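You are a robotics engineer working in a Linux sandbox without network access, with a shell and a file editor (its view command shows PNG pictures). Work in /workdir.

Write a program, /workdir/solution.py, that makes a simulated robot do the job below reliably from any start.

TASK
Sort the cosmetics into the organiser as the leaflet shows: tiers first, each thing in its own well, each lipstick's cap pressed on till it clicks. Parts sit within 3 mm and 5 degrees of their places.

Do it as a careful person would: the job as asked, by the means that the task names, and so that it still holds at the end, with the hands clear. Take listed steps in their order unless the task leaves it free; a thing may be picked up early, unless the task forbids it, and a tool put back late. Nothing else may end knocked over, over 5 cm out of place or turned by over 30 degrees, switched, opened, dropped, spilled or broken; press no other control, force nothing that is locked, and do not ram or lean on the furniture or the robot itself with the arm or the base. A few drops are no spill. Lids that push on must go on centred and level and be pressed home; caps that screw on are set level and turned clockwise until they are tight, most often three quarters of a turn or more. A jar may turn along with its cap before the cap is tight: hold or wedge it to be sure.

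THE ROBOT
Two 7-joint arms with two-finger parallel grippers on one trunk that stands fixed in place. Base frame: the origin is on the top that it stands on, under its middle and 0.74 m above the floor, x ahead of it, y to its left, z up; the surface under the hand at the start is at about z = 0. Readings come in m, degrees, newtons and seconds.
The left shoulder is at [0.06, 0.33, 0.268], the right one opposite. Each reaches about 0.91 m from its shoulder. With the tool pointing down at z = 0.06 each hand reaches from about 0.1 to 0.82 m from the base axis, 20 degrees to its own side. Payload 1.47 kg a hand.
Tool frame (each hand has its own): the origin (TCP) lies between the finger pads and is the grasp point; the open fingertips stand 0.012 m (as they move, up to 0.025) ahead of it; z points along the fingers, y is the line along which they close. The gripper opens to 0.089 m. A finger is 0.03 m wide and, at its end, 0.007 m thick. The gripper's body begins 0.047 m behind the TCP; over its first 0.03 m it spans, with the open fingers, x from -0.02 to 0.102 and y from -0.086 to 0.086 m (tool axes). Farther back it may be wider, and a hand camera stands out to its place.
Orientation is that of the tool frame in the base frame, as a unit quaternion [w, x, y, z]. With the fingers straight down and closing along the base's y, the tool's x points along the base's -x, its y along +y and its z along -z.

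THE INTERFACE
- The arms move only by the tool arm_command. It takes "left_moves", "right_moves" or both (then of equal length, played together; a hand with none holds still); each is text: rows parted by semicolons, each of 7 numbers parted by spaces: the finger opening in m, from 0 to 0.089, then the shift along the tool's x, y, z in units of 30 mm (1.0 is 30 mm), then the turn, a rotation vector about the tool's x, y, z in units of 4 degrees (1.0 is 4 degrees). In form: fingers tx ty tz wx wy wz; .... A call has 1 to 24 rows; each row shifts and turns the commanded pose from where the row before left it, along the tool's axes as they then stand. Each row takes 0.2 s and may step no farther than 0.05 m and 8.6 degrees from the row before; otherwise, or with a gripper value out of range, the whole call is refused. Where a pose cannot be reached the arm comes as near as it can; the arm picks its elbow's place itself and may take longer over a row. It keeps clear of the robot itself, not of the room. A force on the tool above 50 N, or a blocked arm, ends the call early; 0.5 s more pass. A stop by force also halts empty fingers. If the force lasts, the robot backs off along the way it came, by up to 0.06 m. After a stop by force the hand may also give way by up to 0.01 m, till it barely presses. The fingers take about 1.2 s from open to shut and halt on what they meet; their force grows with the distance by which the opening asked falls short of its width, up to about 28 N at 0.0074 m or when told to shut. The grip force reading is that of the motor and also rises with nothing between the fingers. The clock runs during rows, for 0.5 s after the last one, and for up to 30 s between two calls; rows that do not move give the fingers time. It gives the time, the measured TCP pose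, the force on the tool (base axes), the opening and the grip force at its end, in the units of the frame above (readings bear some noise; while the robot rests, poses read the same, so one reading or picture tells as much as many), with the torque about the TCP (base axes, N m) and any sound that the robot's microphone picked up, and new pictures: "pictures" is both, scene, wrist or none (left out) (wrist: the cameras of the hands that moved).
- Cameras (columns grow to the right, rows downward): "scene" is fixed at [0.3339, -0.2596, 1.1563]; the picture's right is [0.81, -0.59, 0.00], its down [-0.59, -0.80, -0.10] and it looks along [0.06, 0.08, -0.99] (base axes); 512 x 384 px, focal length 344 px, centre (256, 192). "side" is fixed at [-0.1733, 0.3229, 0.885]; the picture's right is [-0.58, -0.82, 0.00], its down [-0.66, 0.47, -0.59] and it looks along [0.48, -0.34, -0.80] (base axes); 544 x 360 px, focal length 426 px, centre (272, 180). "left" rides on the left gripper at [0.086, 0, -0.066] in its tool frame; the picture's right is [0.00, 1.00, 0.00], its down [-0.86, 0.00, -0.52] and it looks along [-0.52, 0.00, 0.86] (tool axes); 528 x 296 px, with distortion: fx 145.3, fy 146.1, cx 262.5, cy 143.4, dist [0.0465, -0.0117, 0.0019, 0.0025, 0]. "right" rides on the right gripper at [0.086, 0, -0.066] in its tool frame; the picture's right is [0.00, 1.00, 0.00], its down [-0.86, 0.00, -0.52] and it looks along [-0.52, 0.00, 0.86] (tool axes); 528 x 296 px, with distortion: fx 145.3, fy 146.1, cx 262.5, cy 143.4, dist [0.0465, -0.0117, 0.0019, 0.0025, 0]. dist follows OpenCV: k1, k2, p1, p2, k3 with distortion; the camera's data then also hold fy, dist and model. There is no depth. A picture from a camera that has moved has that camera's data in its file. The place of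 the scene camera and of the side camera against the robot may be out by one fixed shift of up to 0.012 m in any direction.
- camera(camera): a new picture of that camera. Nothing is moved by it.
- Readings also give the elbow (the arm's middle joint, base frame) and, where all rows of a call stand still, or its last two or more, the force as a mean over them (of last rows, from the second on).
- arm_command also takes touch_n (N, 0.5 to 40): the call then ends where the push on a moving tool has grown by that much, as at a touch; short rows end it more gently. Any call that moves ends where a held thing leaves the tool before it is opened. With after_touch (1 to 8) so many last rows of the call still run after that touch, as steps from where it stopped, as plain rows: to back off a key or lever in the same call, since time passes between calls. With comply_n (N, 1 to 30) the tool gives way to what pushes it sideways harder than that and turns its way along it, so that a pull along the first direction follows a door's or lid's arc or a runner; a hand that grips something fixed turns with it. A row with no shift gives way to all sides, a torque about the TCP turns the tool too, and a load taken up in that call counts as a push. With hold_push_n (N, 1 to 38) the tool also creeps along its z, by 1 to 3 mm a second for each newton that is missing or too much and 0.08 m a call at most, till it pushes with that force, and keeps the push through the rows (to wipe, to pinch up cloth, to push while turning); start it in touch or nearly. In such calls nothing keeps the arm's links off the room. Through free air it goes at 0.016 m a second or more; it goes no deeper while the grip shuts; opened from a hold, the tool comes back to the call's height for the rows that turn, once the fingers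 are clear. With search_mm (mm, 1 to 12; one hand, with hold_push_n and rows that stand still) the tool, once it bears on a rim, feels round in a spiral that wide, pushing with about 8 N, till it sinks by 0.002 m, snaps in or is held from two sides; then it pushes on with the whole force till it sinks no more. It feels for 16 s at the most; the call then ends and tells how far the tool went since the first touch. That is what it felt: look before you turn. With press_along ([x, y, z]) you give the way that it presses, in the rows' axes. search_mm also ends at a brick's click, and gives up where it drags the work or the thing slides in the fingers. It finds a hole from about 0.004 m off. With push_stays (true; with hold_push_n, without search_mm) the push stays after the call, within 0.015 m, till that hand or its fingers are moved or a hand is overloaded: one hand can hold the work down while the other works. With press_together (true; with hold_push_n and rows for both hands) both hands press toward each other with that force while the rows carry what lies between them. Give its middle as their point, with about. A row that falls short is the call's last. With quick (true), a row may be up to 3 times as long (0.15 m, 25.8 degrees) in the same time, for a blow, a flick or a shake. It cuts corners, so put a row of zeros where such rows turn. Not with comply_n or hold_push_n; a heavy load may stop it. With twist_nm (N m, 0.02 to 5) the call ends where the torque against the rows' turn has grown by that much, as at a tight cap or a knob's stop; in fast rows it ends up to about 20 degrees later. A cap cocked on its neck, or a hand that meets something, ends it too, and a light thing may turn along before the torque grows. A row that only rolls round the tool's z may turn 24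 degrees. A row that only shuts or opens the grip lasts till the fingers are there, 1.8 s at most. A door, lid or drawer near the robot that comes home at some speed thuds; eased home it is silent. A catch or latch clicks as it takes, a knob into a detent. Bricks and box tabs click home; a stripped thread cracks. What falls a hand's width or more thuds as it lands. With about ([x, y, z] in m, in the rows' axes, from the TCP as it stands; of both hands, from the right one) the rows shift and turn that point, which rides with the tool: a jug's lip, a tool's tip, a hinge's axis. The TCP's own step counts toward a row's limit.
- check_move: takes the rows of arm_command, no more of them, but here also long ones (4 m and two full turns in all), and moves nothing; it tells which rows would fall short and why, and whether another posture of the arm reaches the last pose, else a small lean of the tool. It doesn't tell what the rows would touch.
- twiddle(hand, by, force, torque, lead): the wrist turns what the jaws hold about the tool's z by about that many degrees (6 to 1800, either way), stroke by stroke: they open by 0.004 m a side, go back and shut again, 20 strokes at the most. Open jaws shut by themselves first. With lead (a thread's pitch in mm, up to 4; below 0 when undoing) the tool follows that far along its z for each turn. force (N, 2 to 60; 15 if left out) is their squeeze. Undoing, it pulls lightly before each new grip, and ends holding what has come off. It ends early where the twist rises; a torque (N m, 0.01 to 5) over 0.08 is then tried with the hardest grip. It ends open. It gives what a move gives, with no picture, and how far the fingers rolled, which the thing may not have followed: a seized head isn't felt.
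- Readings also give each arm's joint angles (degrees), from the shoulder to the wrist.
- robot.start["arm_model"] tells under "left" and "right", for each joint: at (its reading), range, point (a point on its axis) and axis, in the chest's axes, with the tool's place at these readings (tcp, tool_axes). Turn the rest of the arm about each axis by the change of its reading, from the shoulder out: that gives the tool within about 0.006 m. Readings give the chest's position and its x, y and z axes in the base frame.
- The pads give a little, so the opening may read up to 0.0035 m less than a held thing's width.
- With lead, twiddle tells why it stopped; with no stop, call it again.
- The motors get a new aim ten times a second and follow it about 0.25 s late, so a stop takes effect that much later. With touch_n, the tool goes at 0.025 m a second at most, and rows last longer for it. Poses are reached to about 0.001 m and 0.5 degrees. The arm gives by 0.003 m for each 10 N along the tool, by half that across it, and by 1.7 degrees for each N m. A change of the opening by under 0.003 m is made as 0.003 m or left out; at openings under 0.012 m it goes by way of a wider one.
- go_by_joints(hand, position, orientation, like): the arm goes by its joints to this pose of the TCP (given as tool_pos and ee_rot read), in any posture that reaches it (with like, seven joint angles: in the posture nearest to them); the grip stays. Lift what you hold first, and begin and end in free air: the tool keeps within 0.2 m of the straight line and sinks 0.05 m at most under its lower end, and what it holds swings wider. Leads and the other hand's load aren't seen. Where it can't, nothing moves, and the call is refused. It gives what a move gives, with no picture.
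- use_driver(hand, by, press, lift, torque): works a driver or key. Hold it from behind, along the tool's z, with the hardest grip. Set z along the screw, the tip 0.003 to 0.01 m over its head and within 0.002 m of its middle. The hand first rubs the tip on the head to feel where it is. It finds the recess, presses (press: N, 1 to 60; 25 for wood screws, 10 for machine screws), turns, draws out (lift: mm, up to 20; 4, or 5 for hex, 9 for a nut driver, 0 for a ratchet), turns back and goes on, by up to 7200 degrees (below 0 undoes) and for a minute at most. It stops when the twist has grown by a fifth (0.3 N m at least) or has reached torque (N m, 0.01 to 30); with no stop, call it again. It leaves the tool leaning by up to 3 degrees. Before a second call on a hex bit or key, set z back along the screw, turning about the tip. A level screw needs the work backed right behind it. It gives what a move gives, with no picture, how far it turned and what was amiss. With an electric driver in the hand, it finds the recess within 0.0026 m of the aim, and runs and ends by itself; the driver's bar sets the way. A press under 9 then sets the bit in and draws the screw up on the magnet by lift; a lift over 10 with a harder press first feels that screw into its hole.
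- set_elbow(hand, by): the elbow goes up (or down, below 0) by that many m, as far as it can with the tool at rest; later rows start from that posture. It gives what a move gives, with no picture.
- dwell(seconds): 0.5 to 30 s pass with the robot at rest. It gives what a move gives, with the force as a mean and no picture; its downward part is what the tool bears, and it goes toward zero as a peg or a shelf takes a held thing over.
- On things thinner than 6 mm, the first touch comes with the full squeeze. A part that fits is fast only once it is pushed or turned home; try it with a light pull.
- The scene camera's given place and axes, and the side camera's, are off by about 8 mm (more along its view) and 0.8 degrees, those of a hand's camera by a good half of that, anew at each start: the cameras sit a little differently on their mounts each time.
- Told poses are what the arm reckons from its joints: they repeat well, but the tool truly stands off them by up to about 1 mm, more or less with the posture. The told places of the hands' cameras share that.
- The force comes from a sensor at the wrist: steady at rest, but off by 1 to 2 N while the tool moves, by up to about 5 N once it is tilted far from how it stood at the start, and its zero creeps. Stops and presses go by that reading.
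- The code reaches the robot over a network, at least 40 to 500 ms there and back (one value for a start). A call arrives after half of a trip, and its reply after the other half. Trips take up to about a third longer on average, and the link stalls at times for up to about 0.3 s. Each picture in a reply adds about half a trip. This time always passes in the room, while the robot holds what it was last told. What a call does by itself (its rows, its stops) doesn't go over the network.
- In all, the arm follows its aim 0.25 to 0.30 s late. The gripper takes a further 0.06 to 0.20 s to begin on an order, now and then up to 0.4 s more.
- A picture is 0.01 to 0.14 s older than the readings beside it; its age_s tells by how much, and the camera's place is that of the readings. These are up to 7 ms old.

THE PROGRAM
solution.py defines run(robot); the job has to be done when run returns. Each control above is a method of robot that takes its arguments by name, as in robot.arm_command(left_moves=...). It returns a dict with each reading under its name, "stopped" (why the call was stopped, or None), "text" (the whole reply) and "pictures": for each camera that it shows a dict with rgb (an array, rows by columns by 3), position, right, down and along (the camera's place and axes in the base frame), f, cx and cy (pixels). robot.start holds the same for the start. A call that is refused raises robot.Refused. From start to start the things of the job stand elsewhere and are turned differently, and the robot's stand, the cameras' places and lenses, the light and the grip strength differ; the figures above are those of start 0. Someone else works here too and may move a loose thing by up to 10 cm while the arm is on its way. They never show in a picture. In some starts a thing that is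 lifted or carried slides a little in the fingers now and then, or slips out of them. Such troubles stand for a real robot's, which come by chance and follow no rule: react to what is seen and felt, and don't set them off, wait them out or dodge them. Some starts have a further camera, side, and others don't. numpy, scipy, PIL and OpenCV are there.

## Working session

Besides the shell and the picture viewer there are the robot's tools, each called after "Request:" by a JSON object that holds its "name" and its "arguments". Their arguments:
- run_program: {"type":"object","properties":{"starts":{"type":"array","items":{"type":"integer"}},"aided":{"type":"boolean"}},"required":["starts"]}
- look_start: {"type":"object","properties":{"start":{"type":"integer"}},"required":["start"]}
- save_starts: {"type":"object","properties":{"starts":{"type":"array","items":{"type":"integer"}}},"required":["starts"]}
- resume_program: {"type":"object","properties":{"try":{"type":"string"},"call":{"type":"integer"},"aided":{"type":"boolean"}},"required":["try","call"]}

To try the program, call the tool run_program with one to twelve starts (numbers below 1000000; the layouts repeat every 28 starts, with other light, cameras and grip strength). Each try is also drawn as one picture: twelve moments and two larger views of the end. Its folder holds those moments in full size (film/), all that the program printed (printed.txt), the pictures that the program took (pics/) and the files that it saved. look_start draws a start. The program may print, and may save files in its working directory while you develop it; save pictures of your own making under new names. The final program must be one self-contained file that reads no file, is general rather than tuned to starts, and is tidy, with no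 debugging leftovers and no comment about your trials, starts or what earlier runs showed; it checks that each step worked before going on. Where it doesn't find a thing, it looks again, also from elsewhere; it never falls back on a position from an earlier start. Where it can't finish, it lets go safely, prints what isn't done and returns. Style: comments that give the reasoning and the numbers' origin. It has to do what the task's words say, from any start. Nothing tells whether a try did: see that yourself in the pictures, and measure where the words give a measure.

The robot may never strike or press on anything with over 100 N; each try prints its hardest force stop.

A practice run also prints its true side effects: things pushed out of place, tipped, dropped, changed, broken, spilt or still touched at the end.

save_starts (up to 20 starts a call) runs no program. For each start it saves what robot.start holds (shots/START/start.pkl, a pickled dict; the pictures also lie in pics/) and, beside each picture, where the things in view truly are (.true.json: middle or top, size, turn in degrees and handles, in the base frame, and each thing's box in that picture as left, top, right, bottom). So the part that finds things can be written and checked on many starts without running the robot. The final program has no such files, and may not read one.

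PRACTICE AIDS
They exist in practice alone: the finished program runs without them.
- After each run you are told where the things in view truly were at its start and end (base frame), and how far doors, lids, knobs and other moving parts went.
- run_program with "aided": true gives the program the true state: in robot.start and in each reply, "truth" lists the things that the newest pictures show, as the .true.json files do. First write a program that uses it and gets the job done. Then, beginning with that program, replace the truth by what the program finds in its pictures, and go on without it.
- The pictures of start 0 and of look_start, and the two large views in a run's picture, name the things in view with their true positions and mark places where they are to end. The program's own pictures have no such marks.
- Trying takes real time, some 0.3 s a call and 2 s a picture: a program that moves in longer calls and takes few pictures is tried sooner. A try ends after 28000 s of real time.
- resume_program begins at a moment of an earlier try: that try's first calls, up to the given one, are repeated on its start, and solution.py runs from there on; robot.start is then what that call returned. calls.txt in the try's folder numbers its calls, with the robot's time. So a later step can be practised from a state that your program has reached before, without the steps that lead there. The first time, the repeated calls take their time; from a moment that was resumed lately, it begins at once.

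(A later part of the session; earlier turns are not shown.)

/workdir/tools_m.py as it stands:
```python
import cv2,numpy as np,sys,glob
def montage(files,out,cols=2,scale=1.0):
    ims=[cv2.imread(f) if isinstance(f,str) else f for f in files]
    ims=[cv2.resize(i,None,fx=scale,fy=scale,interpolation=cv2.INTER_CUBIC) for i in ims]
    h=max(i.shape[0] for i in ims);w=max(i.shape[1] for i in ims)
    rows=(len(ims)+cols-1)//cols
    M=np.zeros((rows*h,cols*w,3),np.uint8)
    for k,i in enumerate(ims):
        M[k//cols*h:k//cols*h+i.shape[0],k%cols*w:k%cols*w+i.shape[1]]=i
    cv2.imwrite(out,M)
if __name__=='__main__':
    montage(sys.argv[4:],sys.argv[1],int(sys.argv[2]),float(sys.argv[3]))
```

Request:
{"name": "run_program", "arguments": {"starts": [128,129,130,131,132,133,134,135,136,138]}}

```text
start 128: the program ran to its end; ended at 2353 s after 1259 calls; force stops 0; side effects: none; picture: runs/036_start128/film.png
truly, at the start (base frame, m): low tier middle [0.323, -0.352, 0.013], turned 2.0 degrees; lipstick middle [0.287, 0.256, 0.038], turned -90.0 degrees; lipstick middle [0.223, 0.256, 0.038], turned -90.0 degrees; lipstick middle [0.223, 0.128, 0.038], turned -90.0 degrees; glitter pot middle [0.223, 0.192, 0.022], turned -90.0 degrees; hair wax pot middle [0.224, 0.064, 0.023], turned -90.0 degrees; middle tier middle [0.281, -0.432, 0.02], turned -1.0 degrees; cologne bottle middle [0.287, 0.128, 0.039], turned -90.0 degrees; primer bottle middle [0.287, 0.192, 0.045], turned -90.0 degrees; foundation bottle middle [0.46, 0.246, 0.047], turned -90.0 degrees; cleansing milk bottle middle [0.46, 0.118, 0.046], turned -90.0 degrees; high tier middle [0.402, -0.531, 0.028], turned -4.0 degrees; hand cream tube middle [0.524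, 0.182, 0.053], turned -90.0 degrees; aloe gel bottle middle [0.524, 0.118, 0.06], turned -90.0 degrees; mascara middle [0.46, 0.182, 0.052], turned -90.0 degrees; blusher brush middle [0.46, 0.054, 0.055], turned -90.0 degrees
truly, at the end (base frame, m): low tier middle [0.277, -0.159, 0.023], turned -90.0 degrees; lipstick middle [0.277, -0.061, 0.054], turned -90.0 degrees; lipstick middle [0.277, -0.11, 0.054], turned -90.0 degrees; lipstick middle [0.277, -0.159, 0.054], turned -90.0 degrees; glitter pot middle [0.276, -0.209, 0.038], turned -90.0 degrees; hair wax pot middle [0.276, -0.258, 0.039], turned -90.0 degrees; middle tier middle [0.329, -0.159, 0.03], turned -90.0 degrees; cologne bottle middle [0.329, -0.062, 0.066], turned -89.0 degrees; primer bottle middle [0.328, -0.126, 0.072], turned -90.0 degrees; foundation bottle middle [0.329, -0.192, 0.073], turned -90.0 degrees; cleansing milk bottle middle [0.329, -0.257, 0.072], turned -95.0 degrees; high tier middle [0.379, -0.16, 0.038], turned -90.0 degrees; hand cream tube middle [0.379, -0.063, 0.093], turned -90.0 degrees; aloe gel bottle middle [0.379, -0.112, 0.1], turned -91.0 degrees; mascara middle [0.379, -0.16, 0.092], turned -90.0 degrees; blusher brush middle [0.38, -0.21, 0.095], turned -90.0 degrees
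the high tier has slipped out of the fingers
the red cap has slipped out of the fingers
the pink cap has slipped out of the fingers
all is in its place

start 129: the program ran to its end; ended at 1937 s after 1070 calls; force stops 0; side effects: none; picture: runs/036_start129/film.png
truly, at the start (base frame, m): low tier middle [0.367, -0.297, 0.013], turned 3.0 degrees; lipstick middle [0.27, 0.303, 0.038], turned -76.0 degrees; lipstick middle [0.208, 0.288, 0.038], turned -76.0 degrees; lipstick middle [0.238, 0.163, 0.038], turned -76.0 degrees; glitter pot middle [0.223, 0.225, 0.022], turned -76.0 degrees; hair wax pot middle [0.254, 0.101, 0.023], turned -76.0 degrees; middle tier middle [0.376, -0.388, 0.02], turned 10.0 degrees; cologne bottle middle [0.301, 0.179, 0.039], turned -76.0 degrees; primer bottle middle [0.285, 0.241, 0.045], turned -76.0 degrees; foundation bottle middle [0.509, 0.334, 0.047], turned -96.0 degrees; cleansing milk bottle middle [0.494, 0.207, 0.046], turned -96.0 degrees; high tier middle [0.343, -0.5, 0.028], turned 173.0 degrees; hand cream tube middle [0.565, 0.264, 0.053], turned -96.0 degrees; aloe gel bottle middle [0.558, 0.2, 0.06], turned -96.0 degrees; mascara middle [0.501, 0.271, 0.052], turned -96.0 degrees; blusher brush middle [0.487, 0.144, 0.055], turned -96.0 degrees
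truly, at the end (base frame, m): low tier middle [0.278, -0.11, 0.023], turned -90.0 degrees; lipstick middle [0.278, -0.013, 0.054], turned -91.0 degrees; lipstick middle [0.278, -0.061, 0.054], turned 135.0 degrees; lipstick middle [0.277, -0.11, 0.054], turned -90.0 degrees; glitter pot middle [0.277, -0.159, 0.038], turned -90.0 degrees; hair wax pot middle [0.277, -0.208, 0.039], turned -90.0 degrees; middle tier middle [0.328, -0.11, 0.03], turned -90.0 degrees; cologne bottle middle [0.327, -0.013, 0.066], turned -89.0 degrees; primer bottle middle [0.328, -0.077, 0.072], turned -91.0 degrees; foundation bottle middle [0.327, -0.143, 0.073], turned -91.0 degrees; cleansing milk bottle middle [0.327, -0.209, 0.072], turned -90.0 degrees; high tier middle [0.379, -0.11, 0.038], turned -90.0 degrees; hand cream tube middle [0.379, -0.012, 0.093], turned -89.0 degrees; aloe gel bottle middle [0.38, -0.061, 0.1], turned -90.0 degrees; mascara middle [0.379, -0.109, 0.092], turned -91.0 degrees; blusher brush middle [0.379, -0.158, 0.095], turned -90.0 degrees
all is in its place

start 130: the program ran to its end; ended at 2115 s after 1030 calls; force stops 0; side effects: none; picture: runs/036_start130/film.png
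truly, at the start (base frame, m): low tier middle [0.37, -0.452, 0.013], turned 0.0 degrees; lipstick middle [0.268, 0.133, 0.038], turned -106.0 degrees; lipstick middle [0.206, 0.15, 0.038], turned -106.0 degrees; lipstick middle [0.171, 0.027, 0.038], turned -106.0 degrees; glitter pot middle [0.189, 0.089, 0.022], turned -106.0 degrees; hair wax pot middle [0.154, -0.035, 0.023], turned -106.0 degrees; middle tier middle [0.373, -0.519, 0.02], turned -1.0 degrees; cologne bottle middle [0.233, 0.009, 0.039], turned -106.0 degrees; primer bottle middle [0.25, 0.071, 0.045], turned -106.0 degrees; foundation bottle middle [0.45, 0.149, 0.047], turned -92.0 degrees; cleansing milk bottle middle [0.447, 0.021, 0.046], turned -92.0 degrees; high tier middle [0.3, -0.601, 0.028], turned 2.0 degrees; hand cream tube middle [0.513, 0.083, 0.053], turned -92.0 degrees; aloe gel bottle middle [0.511, 0.019, 0.06], turned -92.0 degrees; mascara middle [0.449, 0.085, 0.052], turned -92.0 degrees; blusher brush middle [0.445, -0.043, 0.055], turned -92.0 degrees
truly, at the end (base frame, m): low tier middle [0.277, -0.26, 0.023], turned -90.0 degrees; lipstick middle [0.277, -0.163, 0.054], turned -89.0 degrees; lipstick middle [0.277, -0.212, 0.054], turned -93.0 degrees; lipstick middle [0.277, -0.261, 0.054], turned -91.0 degrees; glitter pot middle [0.277, -0.309, 0.038], turned -90.0 degrees; hair wax pot middle [0.277, -0.359, 0.039], turned -90.0 degrees; middle tier middle [0.328, -0.26, 0.03], turned -90.0 degrees; cologne bottle middle [0.327, -0.162, 0.066], turned -90.0 degrees; primer bottle middle [0.327, -0.228, 0.072], turned -90.0 degrees; foundation bottle middle [0.327, -0.294, 0.073], turned -90.0 degrees; cleansing milk bottle middle [0.328, -0.358, 0.072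], turned -90.0 degrees; high tier middle [0.379, -0.26, 0.038], turned -90.0 degrees; hand cream tube middle [0.379, -0.162, 0.093], turned -92.0 degrees; aloe gel bottle middle [0.38, -0.211, 0.1], turned -89.0 degrees; mascara middle [0.379, -0.261, 0.092], turned -92.0 degrees; blusher brush middle [0.38, -0.309, 0.095], turned -89.0 degrees
all is in its place

start 131: the program ran to its end; ended at 2601 s after 1155 calls; force stops 0; side effects: none; picture: runs/036_start131/film.png
truly, at the start (base frame, m): low tier middle [0.36, -0.254, 0.013], turned -3.0 degrees; lipstick middle [0.304, 0.368, 0.038], turned -106.0 degrees; lipstick middle [0.243, 0.385, 0.038], turned -106.0 degrees; lipstick middle [0.207, 0.263, 0.038], turned -106.0 degrees; glitter pot middle [0.225, 0.324, 0.022], turned -106.0 degrees; hair wax pot middle [0.189, 0.201, 0.023], turned -106.0 degrees; middle tier middle [0.298, -0.333, 0.02], turned -4.0 degrees; cologne bottle middle [0.268, 0.245, 0.039], turned -106.0 degrees; primer bottle middle [0.286, 0.306, 0.045], turned -106.0 degrees; foundation bottle middle [0.454, 0.33, 0.047], turned -90.0 degrees; cleansing milk bottle middle [0.455, 0.202, 0.046], turned -90.0 degrees; high tier middle [0.297, -0.448, 0.028], turned -14.0 degrees; hand cream tube middle [0.518, 0.266, 0.053], turned -90.0 degrees; aloe gel bottle middle [0.519, 0.202, 0.06], turned -90.0 degrees; mascara middle [0.454, 0.266, 0.052], turned -90.0 degrees; blusher brush middle [0.455, 0.138, 0.055], turned -90.0 degrees
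truly, at the end (base frame, m): low tier middle [0.277, -0.059, 0.023], turned -90.0 degrees; lipstick middle [0.277, 0.039, 0.054], turned -89.0 degrees; lipstick middle [0.276, -0.01, 0.054], turned 75.0 degrees; lipstick middle [0.277, -0.059, 0.054], turned -89.0 degrees; glitter pot middle [0.276, -0.109, 0.038], turned 90.0 degrees; hair wax pot middle [0.278, -0.157, 0.039], turned -90.0 degrees; middle tier middle [0.328, -0.06, 0.03], turned -90.0 degrees; cologne bottle middle [0.327, 0.037, 0.066], turned -90.0 degrees; primer bottle middle [0.328, -0.028, 0.072], turned -90.0 degrees; foundation bottle middle [0.328, -0.094, 0.073], turned -90.0 degrees; cleansing milk bottle middle [0.328, -0.158, 0.072], turned -90.0 degrees; high tier middle [0.379, -0.06, 0.038], turned -90.0 degrees; hand cream tube middle [0.378, 0.038, 0.093], turned -90.0 degrees; aloe gel bottle middle [0.379, -0.012, 0.1], turned -89.0 degrees; mascara middle [0.38, -0.061, 0.092], turned -90.0 degrees; blusher brush middle [0.379, -0.11, 0.095], turned -90.0 degrees
the red cap isn't where it was
all is in its place

start 132: the program ran to its end; ended at 2347 s after 1069 calls; force stops 0; side effects: none; picture: runs/036_start132/film.png
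truly, at the start (base frame, m): low tier middle [0.325, -0.262, 0.013], turned 1.0 degrees; lipstick middle [0.3, 0.34, 0.038], turned -99.0 degrees; lipstick middle [0.237, 0.351, 0.038], turned -99.0 degrees; lipstick middle [0.216, 0.224, 0.038], turned -99.0 degrees; glitter pot middle [0.227, 0.287, 0.022], turned -99.0 degrees; hair wax pot middle [0.206, 0.161, 0.023], turned -99.0 degrees; middle tier middle [0.298, -0.327, 0.02], turned 179.0 degrees; cologne bottle middle [0.28, 0.214, 0.039], turned -99.0 degrees; primer bottle middle [0.29, 0.277, 0.045], turned -99.0 degrees; foundation bottle middle [0.499, 0.399, 0.047], turned -103.0 degrees; cleansing milk bottle middle [0.47, 0.274, 0.046], turned -103.0 degrees; high tier middle [0.364, -0.454, 0.028], turned 150.0 degrees; hand cream tube middle [0.547, 0.322, 0.053], turned -103.0 degrees; aloe gel bottle middle [0.532, 0.259, 0.06], turned -103.0 degrees; mascara middle [0.484, 0.336, 0.052], turned -103.0 degrees; blusher brush middle [0.455, 0.212, 0.055], turned -103.0 degrees
truly, at the end (base frame, m): low tier middle [0.277, -0.059, 0.023], turned -90.0 degrees; lipstick middle [0.277, 0.039, 0.054], turned -90.0 degrees; lipstick middle [0.277, -0.01, 0.054], turned 103.0 degrees; lipstick middle [0.277, -0.059, 0.054], turned -90.0 degrees; glitter pot middle [0.277, -0.108, 0.038], turned 101.0 degrees; hair wax pot middle [0.276, -0.158, 0.039], turned -90.0 degrees; middle tier middle [0.328, -0.06, 0.03], turned -90.0 degrees; cologne bottle middle [0.329, 0.038, 0.066], turned -91.0 degrees; primer bottle middle [0.329, -0.027, 0.072], turned -91.0 degrees; foundation bottle middle [0.328, -0.094, 0.073], turned -90.0 degrees; cleansing milk bottle middle [0.328, -0.159, 0.072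], turned -90.0 degrees; high tier middle [0.379, -0.06, 0.038], turned -90.0 degrees; hand cream tube middle [0.379, 0.038, 0.093], turned -90.0 degrees; aloe gel bottle middle [0.38, -0.012, 0.1], turned -90.0 degrees; mascara middle [0.38, -0.061, 0.092], turned -90.0 degrees; blusher brush middle [0.379, -0.11, 0.095], turned -91.0 degrees
all is in its place

start 133: the program ran to its end; ended at 2426 s after 1125 calls; force stops 0; side effects: none; picture: runs/036_start133/film.png
truly, at the start (base frame, m): low tier middle [0.339, -0.393, 0.013], turned -4.0 degrees; lipstick middle [0.294, 0.21, 0.038], turned -92.0 degrees; lipstick middle [0.23, 0.213, 0.038], turned -92.0 degrees; lipstick middle [0.225, 0.085, 0.038], turned -92.0 degrees; glitter pot middle [0.228, 0.149, 0.022], turned -92.0 degrees; hair wax pot middle [0.223, 0.021, 0.023], turned -92.0 degrees; middle tier middle [0.193, -0.477, 0.02], turned -3.0 degrees; cologne bottle middle [0.289, 0.082, 0.039], turned -92.0 degrees; primer bottle middle [0.292, 0.146, 0.045], turned -92.0 degrees; foundation bottle middle [0.412, 0.226, 0.047], turned -90.0 degrees; cleansing milk bottle middle [0.413, 0.098, 0.046], turned -90.0 degrees; high tier middle [0.254, -0.614, 0.028], turned -171.0 degrees; hand cream tube middle [0.476, 0.162, 0.053], turned -90.0 degrees; aloe gel bottle middle [0.477, 0.098, 0.06], turned -90.0 degrees; mascara middle [0.412, 0.162, 0.052], turned -90.0 degrees; blusher brush middle [0.413, 0.034, 0.055], turned -90.0 degrees
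truly, at the end (base frame, m): low tier middle [0.227, -0.21, 0.023], turned -90.0 degrees; lipstick middle [0.228, -0.112, 0.054], turned -89.0 degrees; lipstick middle [0.227, -0.162, 0.054], turned -89.0 degrees; lipstick middle [0.227, -0.21, 0.054], turned -90.0 degrees; glitter pot middle [0.227, -0.259, 0.038], turned -90.0 degrees; hair wax pot middle [0.227, -0.308, 0.039], turned -90.0 degrees; middle tier middle [0.278, -0.21, 0.03], turned -90.0 degrees; cologne bottle middle [0.278, -0.112, 0.066], turned -90.0 degrees; primer bottle middle [0.277, -0.177, 0.072], turned -89.0 degrees; foundation bottle middle [0.278, -0.243, 0.073], turned -90.0 degrees; cleansing milk bottle middle [0.278, -0.307, 0.072], turned -90.0 degrees; high tier middle [0.329, -0.209, 0.038], turned -90.0 degrees; hand cream tube middle [0.33, -0.112, 0.093], turned -91.0 degrees; aloe gel bottle middle [0.329, -0.161, 0.1], turned -89.0 degrees; mascara middle [0.328, -0.209, 0.092], turned -91.0 degrees; blusher brush middle [0.328, -0.258, 0.095], turned -90.0 degrees
all is in its place

start 134: the program ran to its end; ended at 2624 s after 1255 calls; force stops 0; side effects: none; picture: runs/036_start134/film.png
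truly, at the start (base frame, m): low tier middle [0.38, -0.442, 0.013], turned 4.0 degrees; lipstick middle [0.204, 0.168, 0.038], turned -75.0 degrees; lipstick middle [0.142, 0.151, 0.038], turned -75.0 degrees; lipstick middle [0.176, 0.028, 0.038], turned -75.0 degrees; glitter pot middle [0.159, 0.09, 0.022], turned -75.0 degrees; hair wax pot middle [0.193, -0.034, 0.023], turned -75.0 degrees; middle tier middle [0.269, -0.551, 0.02], turned 4.0 degrees; cologne bottle middle [0.238, 0.045, 0.039], turned -75.0 degrees; primer bottle middle [0.221, 0.107, 0.045], turned -75.0 degrees; foundation bottle middle [0.503, 0.186, 0.047], turned -95.0 degrees; cleansing milk bottle middle [0.493, 0.058, 0.046], turned -95.0 degrees; high tier middle [0.312, -0.713, 0.028], turned -142.0 degrees; hand cream tube middle [0.562, 0.117, 0.053], turned -95.0 degrees; aloe gel bottle middle [0.557, 0.053, 0.06], turned -95.0 degrees; mascara middle [0.498, 0.122, 0.052], turned -95.0 degrees; blusher brush middle [0.488, -0.006, 0.055], turned -95.0 degrees
truly, at the end (base frame, m): low tier middle [0.277, -0.259, 0.023], turned -90.0 degrees; lipstick middle [0.277, -0.161, 0.054], turned -89.0 degrees; lipstick middle [0.277, -0.211, 0.054], turned -88.0 degrees; lipstick middle [0.277, -0.26, 0.054], turned -89.0 degrees; glitter pot middle [0.276, -0.308, 0.038], turned -90.0 degrees; hair wax pot middle [0.276, -0.357, 0.039], turned -90.0 degrees; middle tier middle [0.328, -0.26, 0.03], turned -90.0 degrees; cologne bottle middle [0.329, -0.162, 0.066], turned -90.0 degrees; primer bottle middle [0.329, -0.228, 0.072], turned -90.0 degrees; foundation bottle middle [0.329, -0.293, 0.073], turned -90.0 degrees; cleansing milk bottle middle [0.328, -0.358, 0.072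], turned -90.0 degrees; high tier middle [0.38, -0.26, 0.038], turned -90.0 degrees; hand cream tube middle [0.379, -0.162, 0.093], turned -91.0 degrees; aloe gel bottle middle [0.38, -0.211, 0.1], turned -90.0 degrees; mascara middle [0.379, -0.26, 0.092], turned -90.0 degrees; blusher brush middle [0.38, -0.31, 0.095], turned -88.0 degrees
the red cap has slipped out of the fingers
all is in its place

start 135: the program ran to its end; ended at 2405 s after 1168 calls; force stops 0; side effects: none; picture: runs/036_start135/film.png
truly, at the start (base frame, m): low tier middle [0.407, -0.54, 0.013], turned 1.0 degrees; lipstick middle [0.259, 0.04, 0.038], turned -115.0 degrees; lipstick middle [0.201, 0.067, 0.038], turned -115.0 degrees; lipstick middle [0.147, -0.049, 0.038], turned -115.0 degrees; glitter pot middle [0.174, 0.009, 0.022], turned -115.0 degrees; hair wax pot middle [0.12, -0.107, 0.023], turned -115.0 degrees; middle tier middle [0.355, -0.635, 0.02], turned 5.0 degrees; cologne bottle middle [0.205, -0.076, 0.039], turned -115.0 degrees; primer bottle middle [0.232, -0.018, 0.045], turned -115.0 degrees; foundation bottle middle [0.514, 0.083, 0.047], turned -106.0 degrees; cleansing milk bottle middle [0.479, -0.04, 0.046], turned -106.0 degrees; high tier middle [0.336, -0.72, 0.028], turned -2.0 degrees; hand cream tube middle [0.558, 0.004, 0.053], turned -106.0 degrees; aloe gel bottle middle [0.541, -0.057, 0.06], turned -106.0 degrees; mascara middle [0.497, 0.022, 0.052], turned -106.0 degrees; blusher brush middle [0.462, -0.101, 0.055], turned -106.0 degrees
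truly, at the end (base frame, m): low tier middle [0.277, -0.359, 0.023], turned -90.0 degrees; lipstick middle [0.276, -0.261, 0.054], turned -91.0 degrees; lipstick middle [0.277, -0.31, 0.054], turned -98.0 degrees; lipstick middle [0.277, -0.359, 0.054], turned -90.0 degrees; glitter pot middle [0.277, -0.409, 0.038], turned -92.0 degrees; hair wax pot middle [0.277, -0.458, 0.039], turned -96.0 degrees; middle tier middle [0.328, -0.359, 0.03], turned -90.0 degrees; cologne bottle middle [0.329, -0.261, 0.066], turned -89.0 degrees; primer bottle middle [0.329, -0.327, 0.072], turned -89.0 degrees; foundation bottle middle [0.328, -0.392, 0.073], turned -89.0 degrees; cleansing milk bottle middle [0.328, -0.458, 0.072], turned -90.0 degrees; high tier middle [0.379, -0.359, 0.038], turned -90.0 degrees; hand cream tube middle [0.379, -0.261, 0.093], turned -90.0 degrees; aloe gel bottle middle [0.38, -0.31, 0.1], turned -90.0 degrees; mascara middle [0.379, -0.359, 0.092], turned -90.0 degrees; blusher brush middle [0.379, -0.408, 0.095], turned -89.0 degrees
the high tier isn't where it was
the high tier has slipped out of the fingers
the purple cap has slipped out of the fingers
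the purple cap has slipped out of the fingers
all is in its place

start 136: the program ran to its end; ended at 2191 s after 1173 calls; force stops 0; side effects: none; picture: runs/036_start136/film.png
truly, at the start (base frame, m): low tier middle [0.281, -0.204, 0.013], turned 180.0 degrees; lipstick middle [0.267, 0.415, 0.038], turned -72.0 degrees; lipstick middle [0.206, 0.395, 0.038], turned -72.0 degrees; lipstick middle [0.247, 0.273, 0.038], turned -72.0 degrees; glitter pot middle [0.226, 0.334, 0.022], turned -72.0 degrees; hair wax pot middle [0.267, 0.212, 0.023], turned -72.0 degrees; middle tier middle [0.318, -0.279, 0.02], turned -5.0 degrees; cologne bottle middle [0.307, 0.293, 0.039], turned -72.0 degrees; primer bottle middle [0.287, 0.354, 0.045], turned -72.0 degrees; foundation bottle middle [0.5, 0.437, 0.047], turned -97.0 degrees; cleansing milk bottle middle [0.485, 0.31, 0.046], turned -97.0 degrees; high tier middle [0.362, -0.398, 0.028], turned 162.0 degrees; hand cream tube middle [0.556, 0.366, 0.053], turned -97.0 degrees; aloe gel bottle middle [0.548, 0.303, 0.06], turned -97.0 degrees; mascara middle [0.492, 0.374, 0.052], turned -97.0 degrees; blusher brush middle [0.477, 0.247, 0.055], turned -97.0 degrees
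truly, at the end (base frame, m): low tier middle [0.277, -0.01, 0.023], turned -90.0 degrees; lipstick middle [0.277, 0.088, 0.054], turned -90.0 degrees; lipstick middle [0.277, 0.04, 0.054], turned 119.0 degrees; lipstick middle [0.277, -0.01, 0.054], turned -91.0 degrees; glitter pot middle [0.277, -0.059, 0.038], turned 117.0 degrees; hair wax pot middle [0.276, -0.107, 0.039], turned -95.0 degrees; middle tier middle [0.328, -0.01, 0.03], turned -90.0 degrees; cologne bottle middle [0.329, 0.088, 0.066], turned -90.0 degrees; primer bottle middle [0.329, 0.023, 0.072], turned -90.0 degrees; foundation bottle middle [0.329, -0.043, 0.073], turned -90.0 degrees; cleansing milk bottle middle [0.328, -0.108, 0.072], turned -91.0 degrees; high tier middle [0.379, -0.01, 0.038], turned -90.0 degrees; hand cream tube middle [0.379, 0.088, 0.093], turned -90.0 degrees; aloe gel bottle middle [0.379, 0.04, 0.1], turned -90.0 degrees; mascara middle [0.379, -0.01, 0.092], turned -90.0 degrees; blusher brush middle [0.379, -0.059, 0.095], turned -89.0 degrees
the high tier has slipped out of the fingers
all is in its place

start 138: the program ran to its end; ended at 2122 s after 1109 calls; force stops 0; side effects: none; picture: runs/036_start138/film.png
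truly, at the start (base frame, m): low tier middle [0.39, -0.335, 0.013], turned 179.0 degrees; lipstick middle [0.241, 0.246, 0.038], turned -74.0 degrees; lipstick middle [0.18, 0.228, 0.038], turned -74.0 degrees; lipstick middle [0.216, 0.105, 0.038], turned -74.0 degrees; glitter pot middle [0.198, 0.167, 0.022], turned -74.0 degrees; hair wax pot middle [0.234, 0.044, 0.023], turned -74.0 degrees; middle tier middle [0.3, -0.468, 0.02], turned 8.0 degrees; cologne bottle middle [0.277, 0.123, 0.039], turned -74.0 degrees; primer bottle middle [0.259, 0.185, 0.045], turned -74.0 degrees; foundation bottle middle [0.46, 0.246, 0.047], turned -90.0 degrees; cleansing milk bottle middle [0.46, 0.118, 0.046], turned -90.0 degrees; high tier middle [0.412, -0.576, 0.028], turned -11.0 degrees; hand cream tube middle [0.524, 0.182, 0.053], turned -90.0 degrees; aloe gel bottle middle [0.524, 0.118, 0.06], turned -90.0 degrees; mascara middle [0.46, 0.182, 0.052], turned -90.0 degrees; blusher brush middle [0.46, 0.054, 0.055], turned -90.0 degrees
truly, at the end (base frame, m): low tier middle [0.277, -0.16, 0.023], turned -90.0 degrees; lipstick middle [0.276, -0.062, 0.054], turned -80.0 degrees; lipstick middle [0.277, -0.111, 0.054], turned -91.0 degrees; lipstick middle [0.277, -0.16, 0.054], turned -90.0 degrees; glitter pot middle [0.276, -0.209, 0.038], turned -89.0 degrees; hair wax pot middle [0.276, -0.258, 0.039], turned -91.0 degrees; middle tier middle [0.328, -0.16, 0.03], turned -90.0 degrees; cologne bottle middle [0.329, -0.063, 0.066], turned -89.0 degrees; primer bottle middle [0.328, -0.128, 0.072], turned -95.0 degrees; foundation bottle middle [0.328, -0.194, 0.073], turned -86.0 degrees; cleansing milk bottle middle [0.328, -0.258, 0.072], turned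 -90.0 degrees; high tier middle [0.379, -0.16, 0.038], turned -90.0 degrees; hand cream tube middle [0.378, -0.063, 0.093], turned -91.0 degrees; aloe gel bottle middle [0.379, -0.112, 0.1], turned -90.0 degrees; mascara middle [0.379, -0.161, 0.092], turned -90.0 degrees; blusher brush middle [0.38, -0.21, 0.095], turned -90.0 degrees
the low tier isn't where it was
all is in its place
```

```bash
cd /workdir && cp solution.py tmp/final_036.py && cp -r src src_036 && ls runs/036_start128 runs/036_start128/film && cat dev/at2.py
```

```text
runs/036_start128:
calls.txt
film
film.png
pics
printed.txt
solution.py

runs/036_start128/film:
00_0s.png
01_51s.png
02_101s.png
03_194s.png
04_306s.png
05_517s.png
06_844s.png
07_1043s.png
08_1286s.png
09_1584s.png
10_1952s.png
11_2353s.png
# at2.py SIZE RUN x,y,z radius n1,n2,.. : crops of a final-build run's pictures round a point
import sys,json,glob,cv2,numpy as np
sys.path.insert(0,'/workdir')
from tools_m import montage
size=int(sys.argv[1]);ims=[]
for arg in sys.argv[2:]:
  run,p,rad,ns=arg.split(':');p=np.array(eval(p),float)/1000;rad=float(rad)/1000
  fs=sorted(glob.glob('/workdir/runs/%s/pics/*.png'%run),key=lambda f:int(f.split('/')[-1].split('_')[0]))
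  if ns.startswith('-'): fs=fs[int(ns):]
  else: fs=[f for f in fs if f.split('/')[-1].split('_')[0].lstrip('0') in ns.split(',')]
  for f in fs:
    d=json.load(open(f[:-3]+'json'));im=cv2.imread(f)
    R=np.array([d['right'],d['down'],d['along']]);q=R@(p-d['position'])
    if q[2]<=0: continue
    u=np.array([d['cx'],d['cy']])+d['f']*q[:2]/q[2];r=rad*d['f']/q[2];sc=size/2/r
    im=np.clip(im*min(2.5,130/im.mean()),0,255).astype(np.uint8)
    c=cv2.warpAffine(im,np.array([[sc,0,size/2-u[0]*sc],[0,sc,size/2-u[1]*sc]]),(size,size),flags=cv2.INTER_CUBIC)
    cv2.putText(c,run[9:]+' '+f.split('/')[-1][:-4],(4,16),0,.5,(0,255,255),1);ims.append(c)
cols=1300//size
while len(ims)%cols: ims.append(0*ims[0])
cv2.imwrite('/workdir/tmp/a.png',np.vstack([np.hstack(ims[i:i+cols]) for i in range(0,len(ims),cols)]))
```

View /workdir/runs/036_start135/film.png

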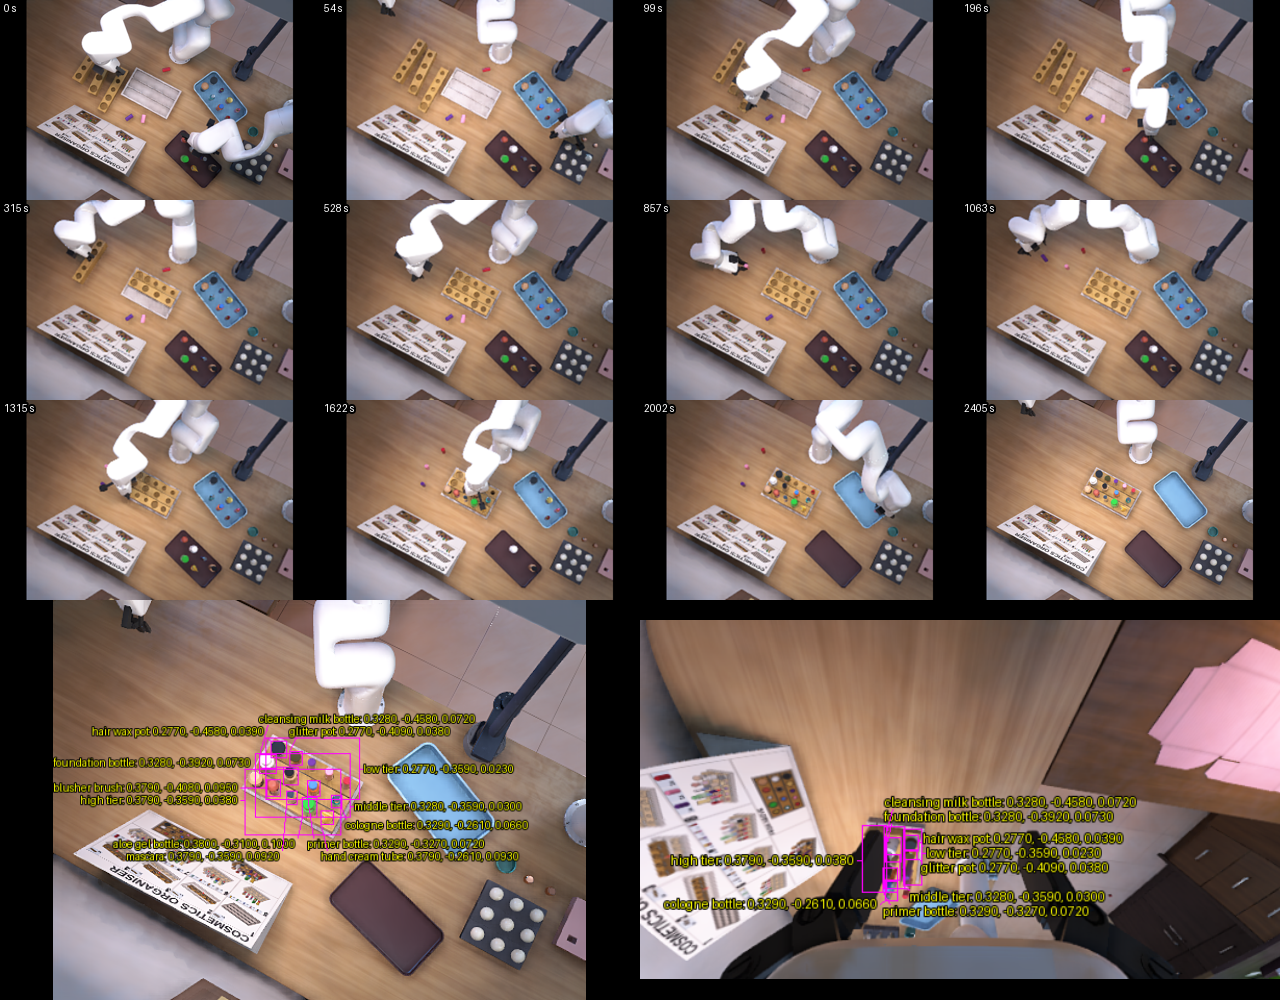

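```bash
cd /workdir && python3 dev/at2.py 425 036_start128:310,-159,50:150:-3 036_start129:310,-110,50:150:-3 036_start130:310,-260,50:150:-3 && cp tmp/a.png tmp/a1.png && python3 dev/at2.py 425 036_start131:310,-60,50:150:-3 036_start132:310,-60,50:150:-3 036_start133:260,-210,50:150:-3 && cp tmp/a.png tmp/a2.png && python3 dev/at2.py 425 036_start134:310,-260,50:150:-3 036_start135:310,-360,50:150:-3 036_start136:310,-10,50:150:-3 036_start138:310,-160,50:150:-3 && cp tmp/a.png tmp/a3.png; for s in 128 129 130 131 132 133 134 135 136 138; do echo $s $(grep -ci "snap\|click" runs/036_start$s/calls.txt); done; head -c 600 runs/036_start128/calls.txt
```

```text
128 0
129 0
130 0
131 0
132 0
133 0
134 0
135 0
136 0
138 0
1 2.0 s go_by_joints
2 5.2 s arm_command
3 8.2 s arm_command
4 9.5 s go_by_joints
5 12.5 s arm_command
6 14.5 s arm_command
7 16.4 s go_by_joints
8 16.5 s check_move
9 20.1 s go_by_joints
10 25.5 s arm_command
11 28.5 s arm_command
12 29.9 s arm_command
13 30.0 s check_move
14 30.8 s arm_command
15 32.9 s arm_command
16 33.0 s check_move
17 33.8 s arm_command
18 35.8 s arm_command
19 37.2 s go_by_joints
20 37.2 s check_move
21 38.0 s arm_command
22 39.5 s go_by_joints
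23 44.9 s arm_command
24 45.7 s arm_command
25 45.7 s check_move
26 46.5 s arm_command
27 48.6 s arm_command
28 48.7 s check_mo
```

View /workdir/tmp/a1.png

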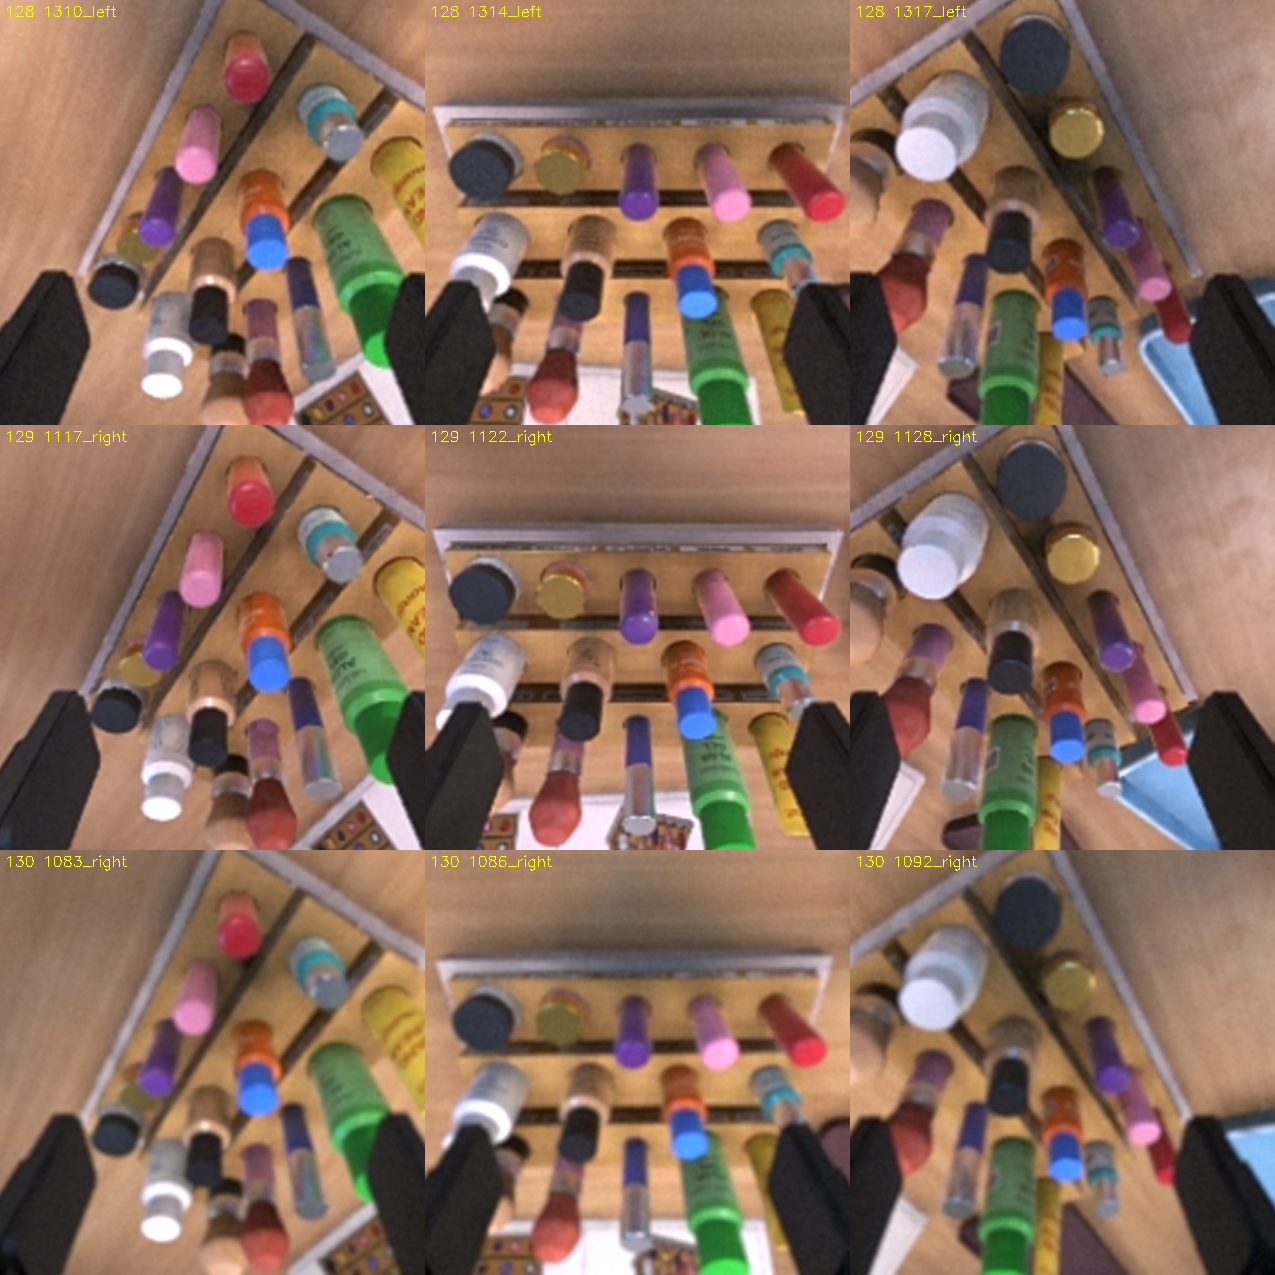

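View /workdir/tmp/a2.png

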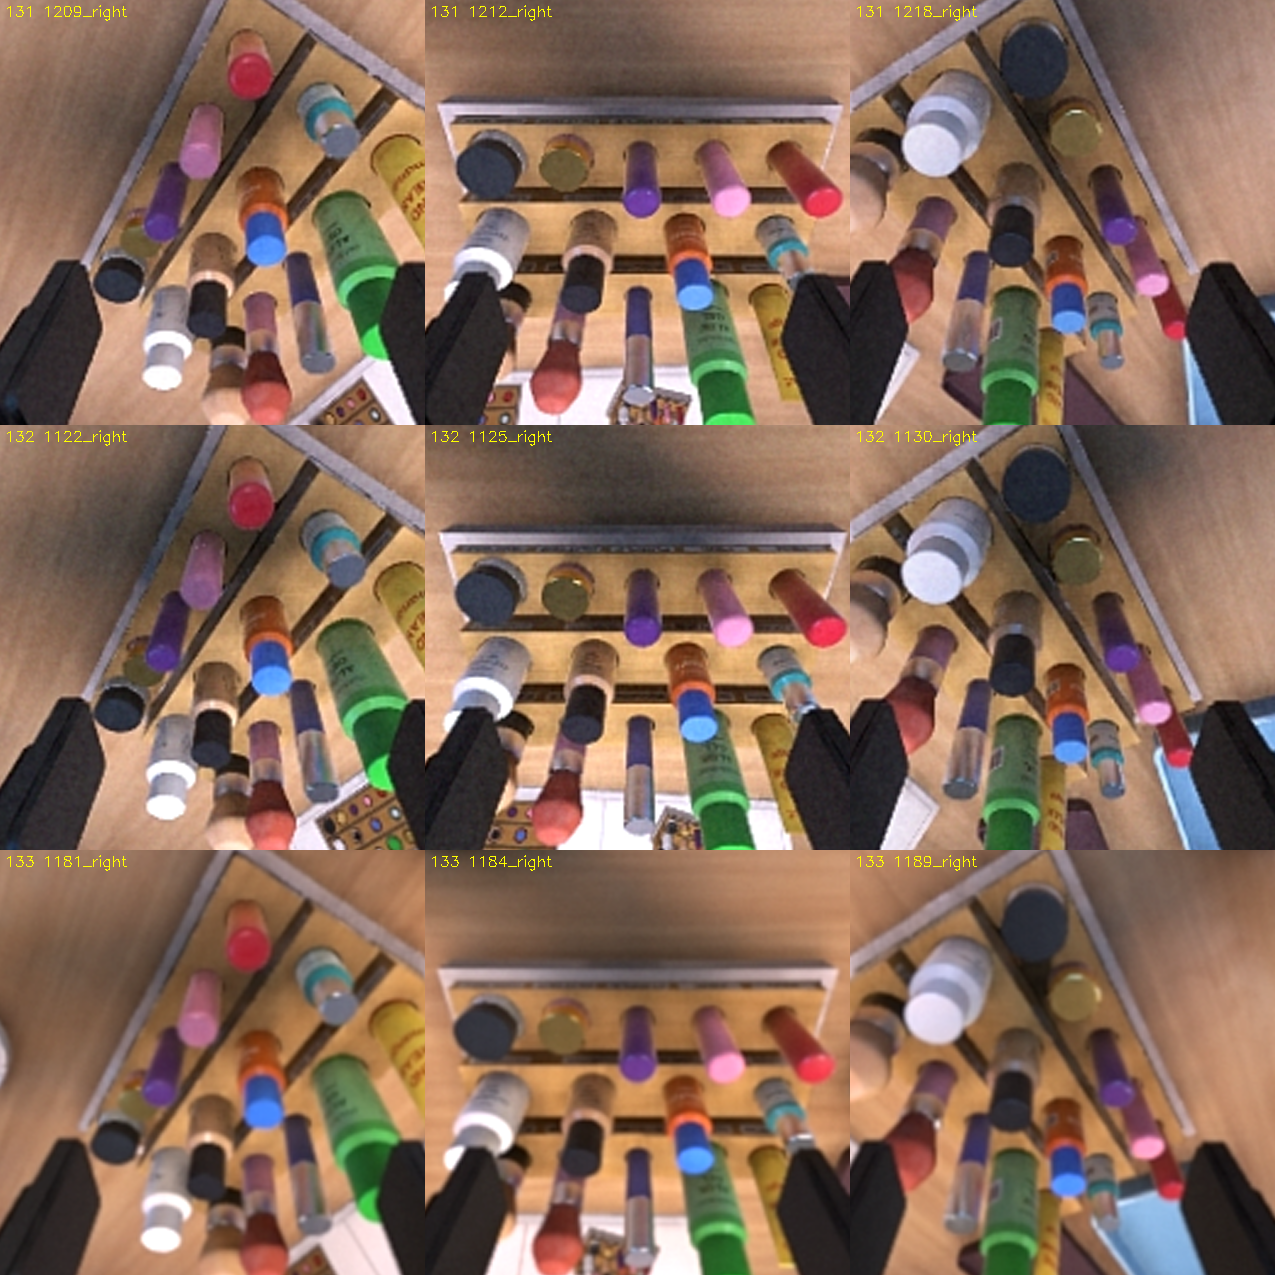

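View /workdir/tmp/a3.png

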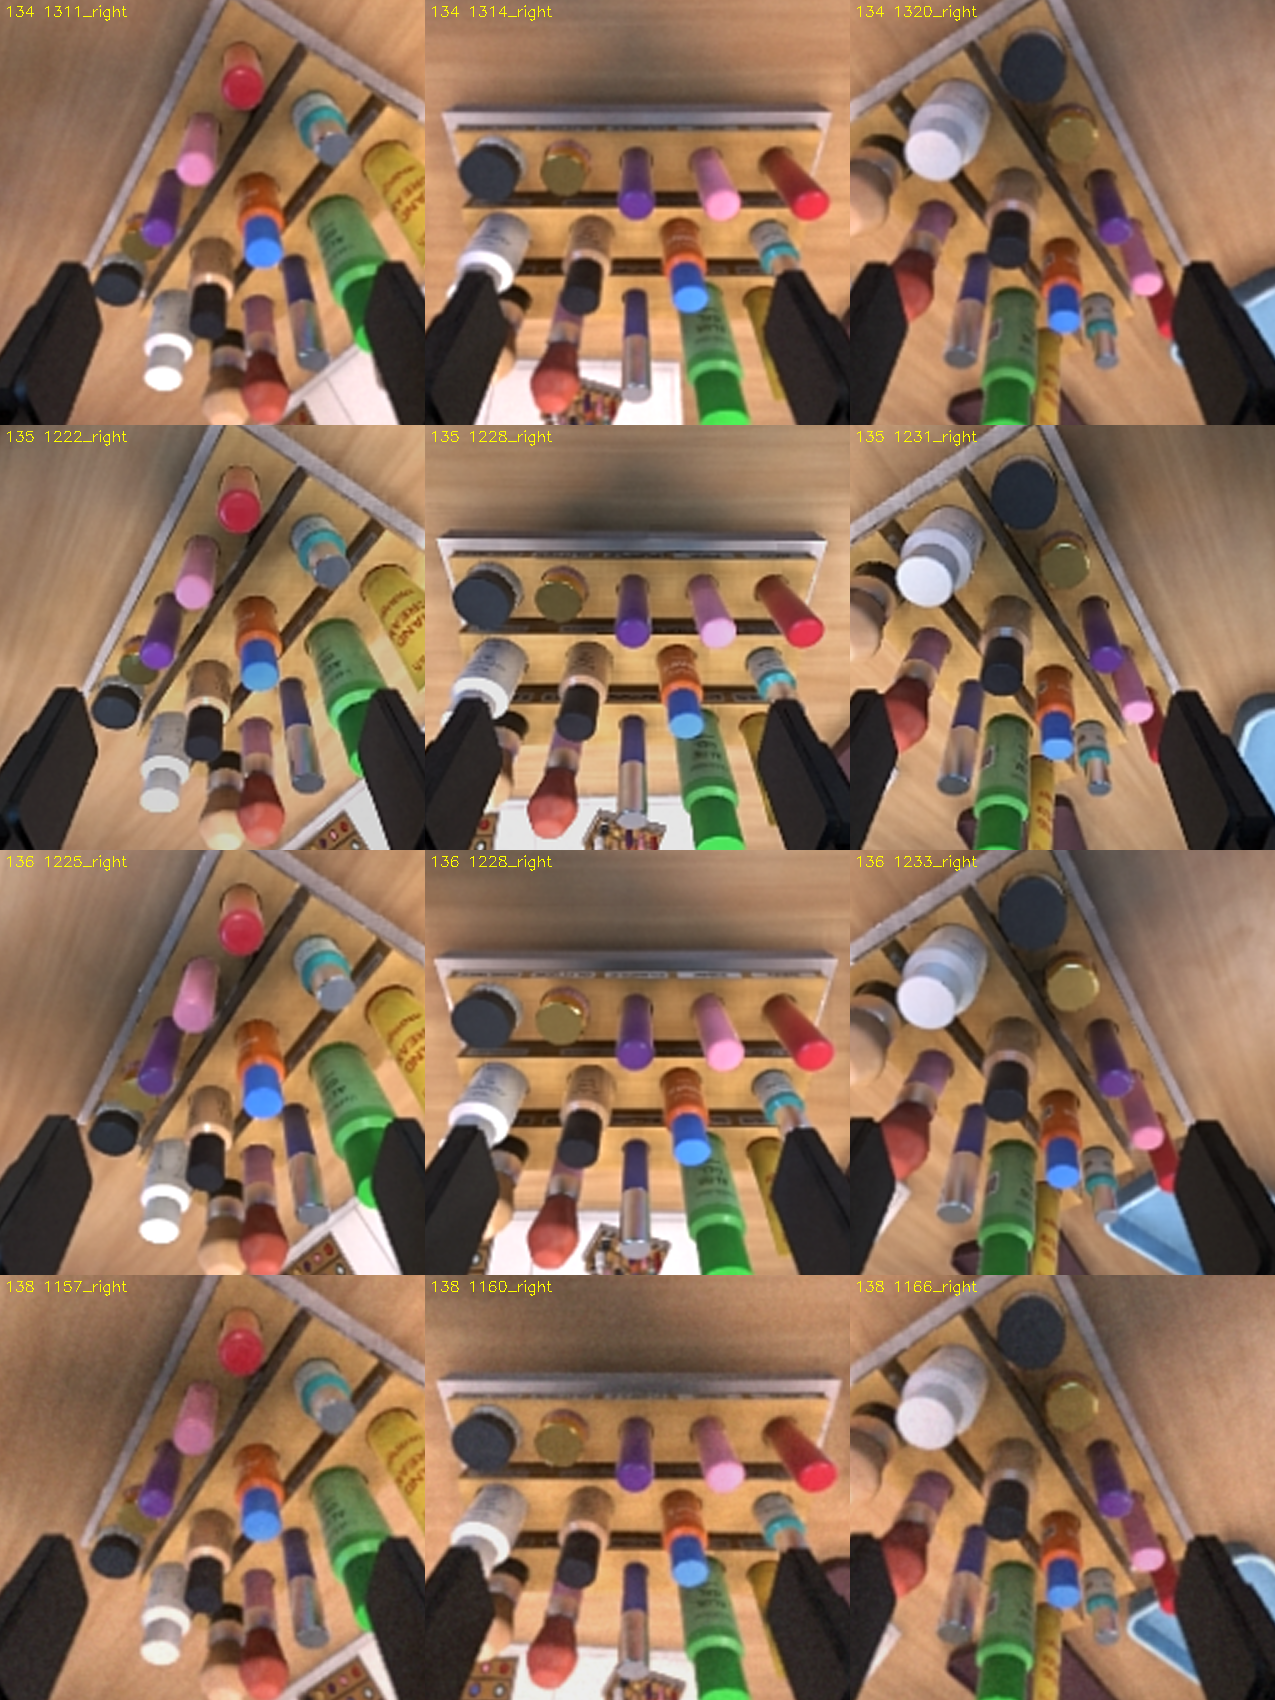

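```bash
cd /workdir && cmp solution.py runs/036_start138/solution.py && echo same-as-tried; grep -n -i "trial\|\brun \|runs\b\|start[s ]*[0-9]\|earlier\|debug\|todo\|truth\|open(\|pickle\|imread\|imwrite\|np.load\|\.save" solution.py; sed -n 1,60p solution.py; grep -n "^import\|^from" solution.py
```

```text
same-as-tried
381:# right. In a tier's frame, and the base's, x runs to the right and the labels face -y.
731:    """The freedom of a body that may lie at any height and slant. The frame's x runs along it."""
"""Sorts the cosmetics into the organiser: tiers, then the rows from the back, then the caps.

Every thing has a small model (outline and colours). The hand cameras' pictures are searched for
it by colour, and its edges then give its place to a few tenths of a millimetre. The same models
tell which way of holding a thing leaves the fingers room. Each part goes through one loop: look,
grip, look, carry, look, feel it home, let go, look.

Lengths are in mm and angles in degrees, except where the robot is spoken to. A pose is a 4 x 4
matrix in the base frame.
"""
import contextlib
import copy
import itertools

import cv2
import numpy as np
from scipy.spatial import KDTree
from scipy.spatial.transform import Rotation


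# ---------------------------------------------------------------------------------------------
# Poses
# ---------------------------------------------------------------------------------------------

def make_pose(position=(0, 0, 0), axes=None):
    pose = np.eye(4)
    pose[:3, 3] = position
    if axes is not None:
        pose[:3, :3] = axes
    return pose


def shift(x=0.0, y=0.0, z=0.0):
    return make_pose((x, y, z))


def turn(x=0.0, y=0.0, z=0.0):
    """The pose of a rotation vector."""
    return make_pose(axes=cv2.Rodrigues(np.radians([x, y, z]))[0])


def inverse(pose):
    return make_pose(-pose[:3, 3] @ pose[:3, :3], pose[:3, :3].T)


def transform(pose, points):
    return points @ pose[:3, :3].T + pose[:3, 3]


def rotation_vector(pose):
    return np.degrees(Rotation.from_matrix(pose[:3, :3]).as_rotvec())


def heading(vector):
    return np.degrees(np.arctan2(vector[1], vector[0]))


def wrap(angle):
    return (angle + 180) % 360 - 180

11:import contextlib
12:import copy
13:import itertools
15:import cv2
16:import numpy as np
17:from scipy.spatial import KDTree
18:from scipy.spatial.transform import Rotation
```

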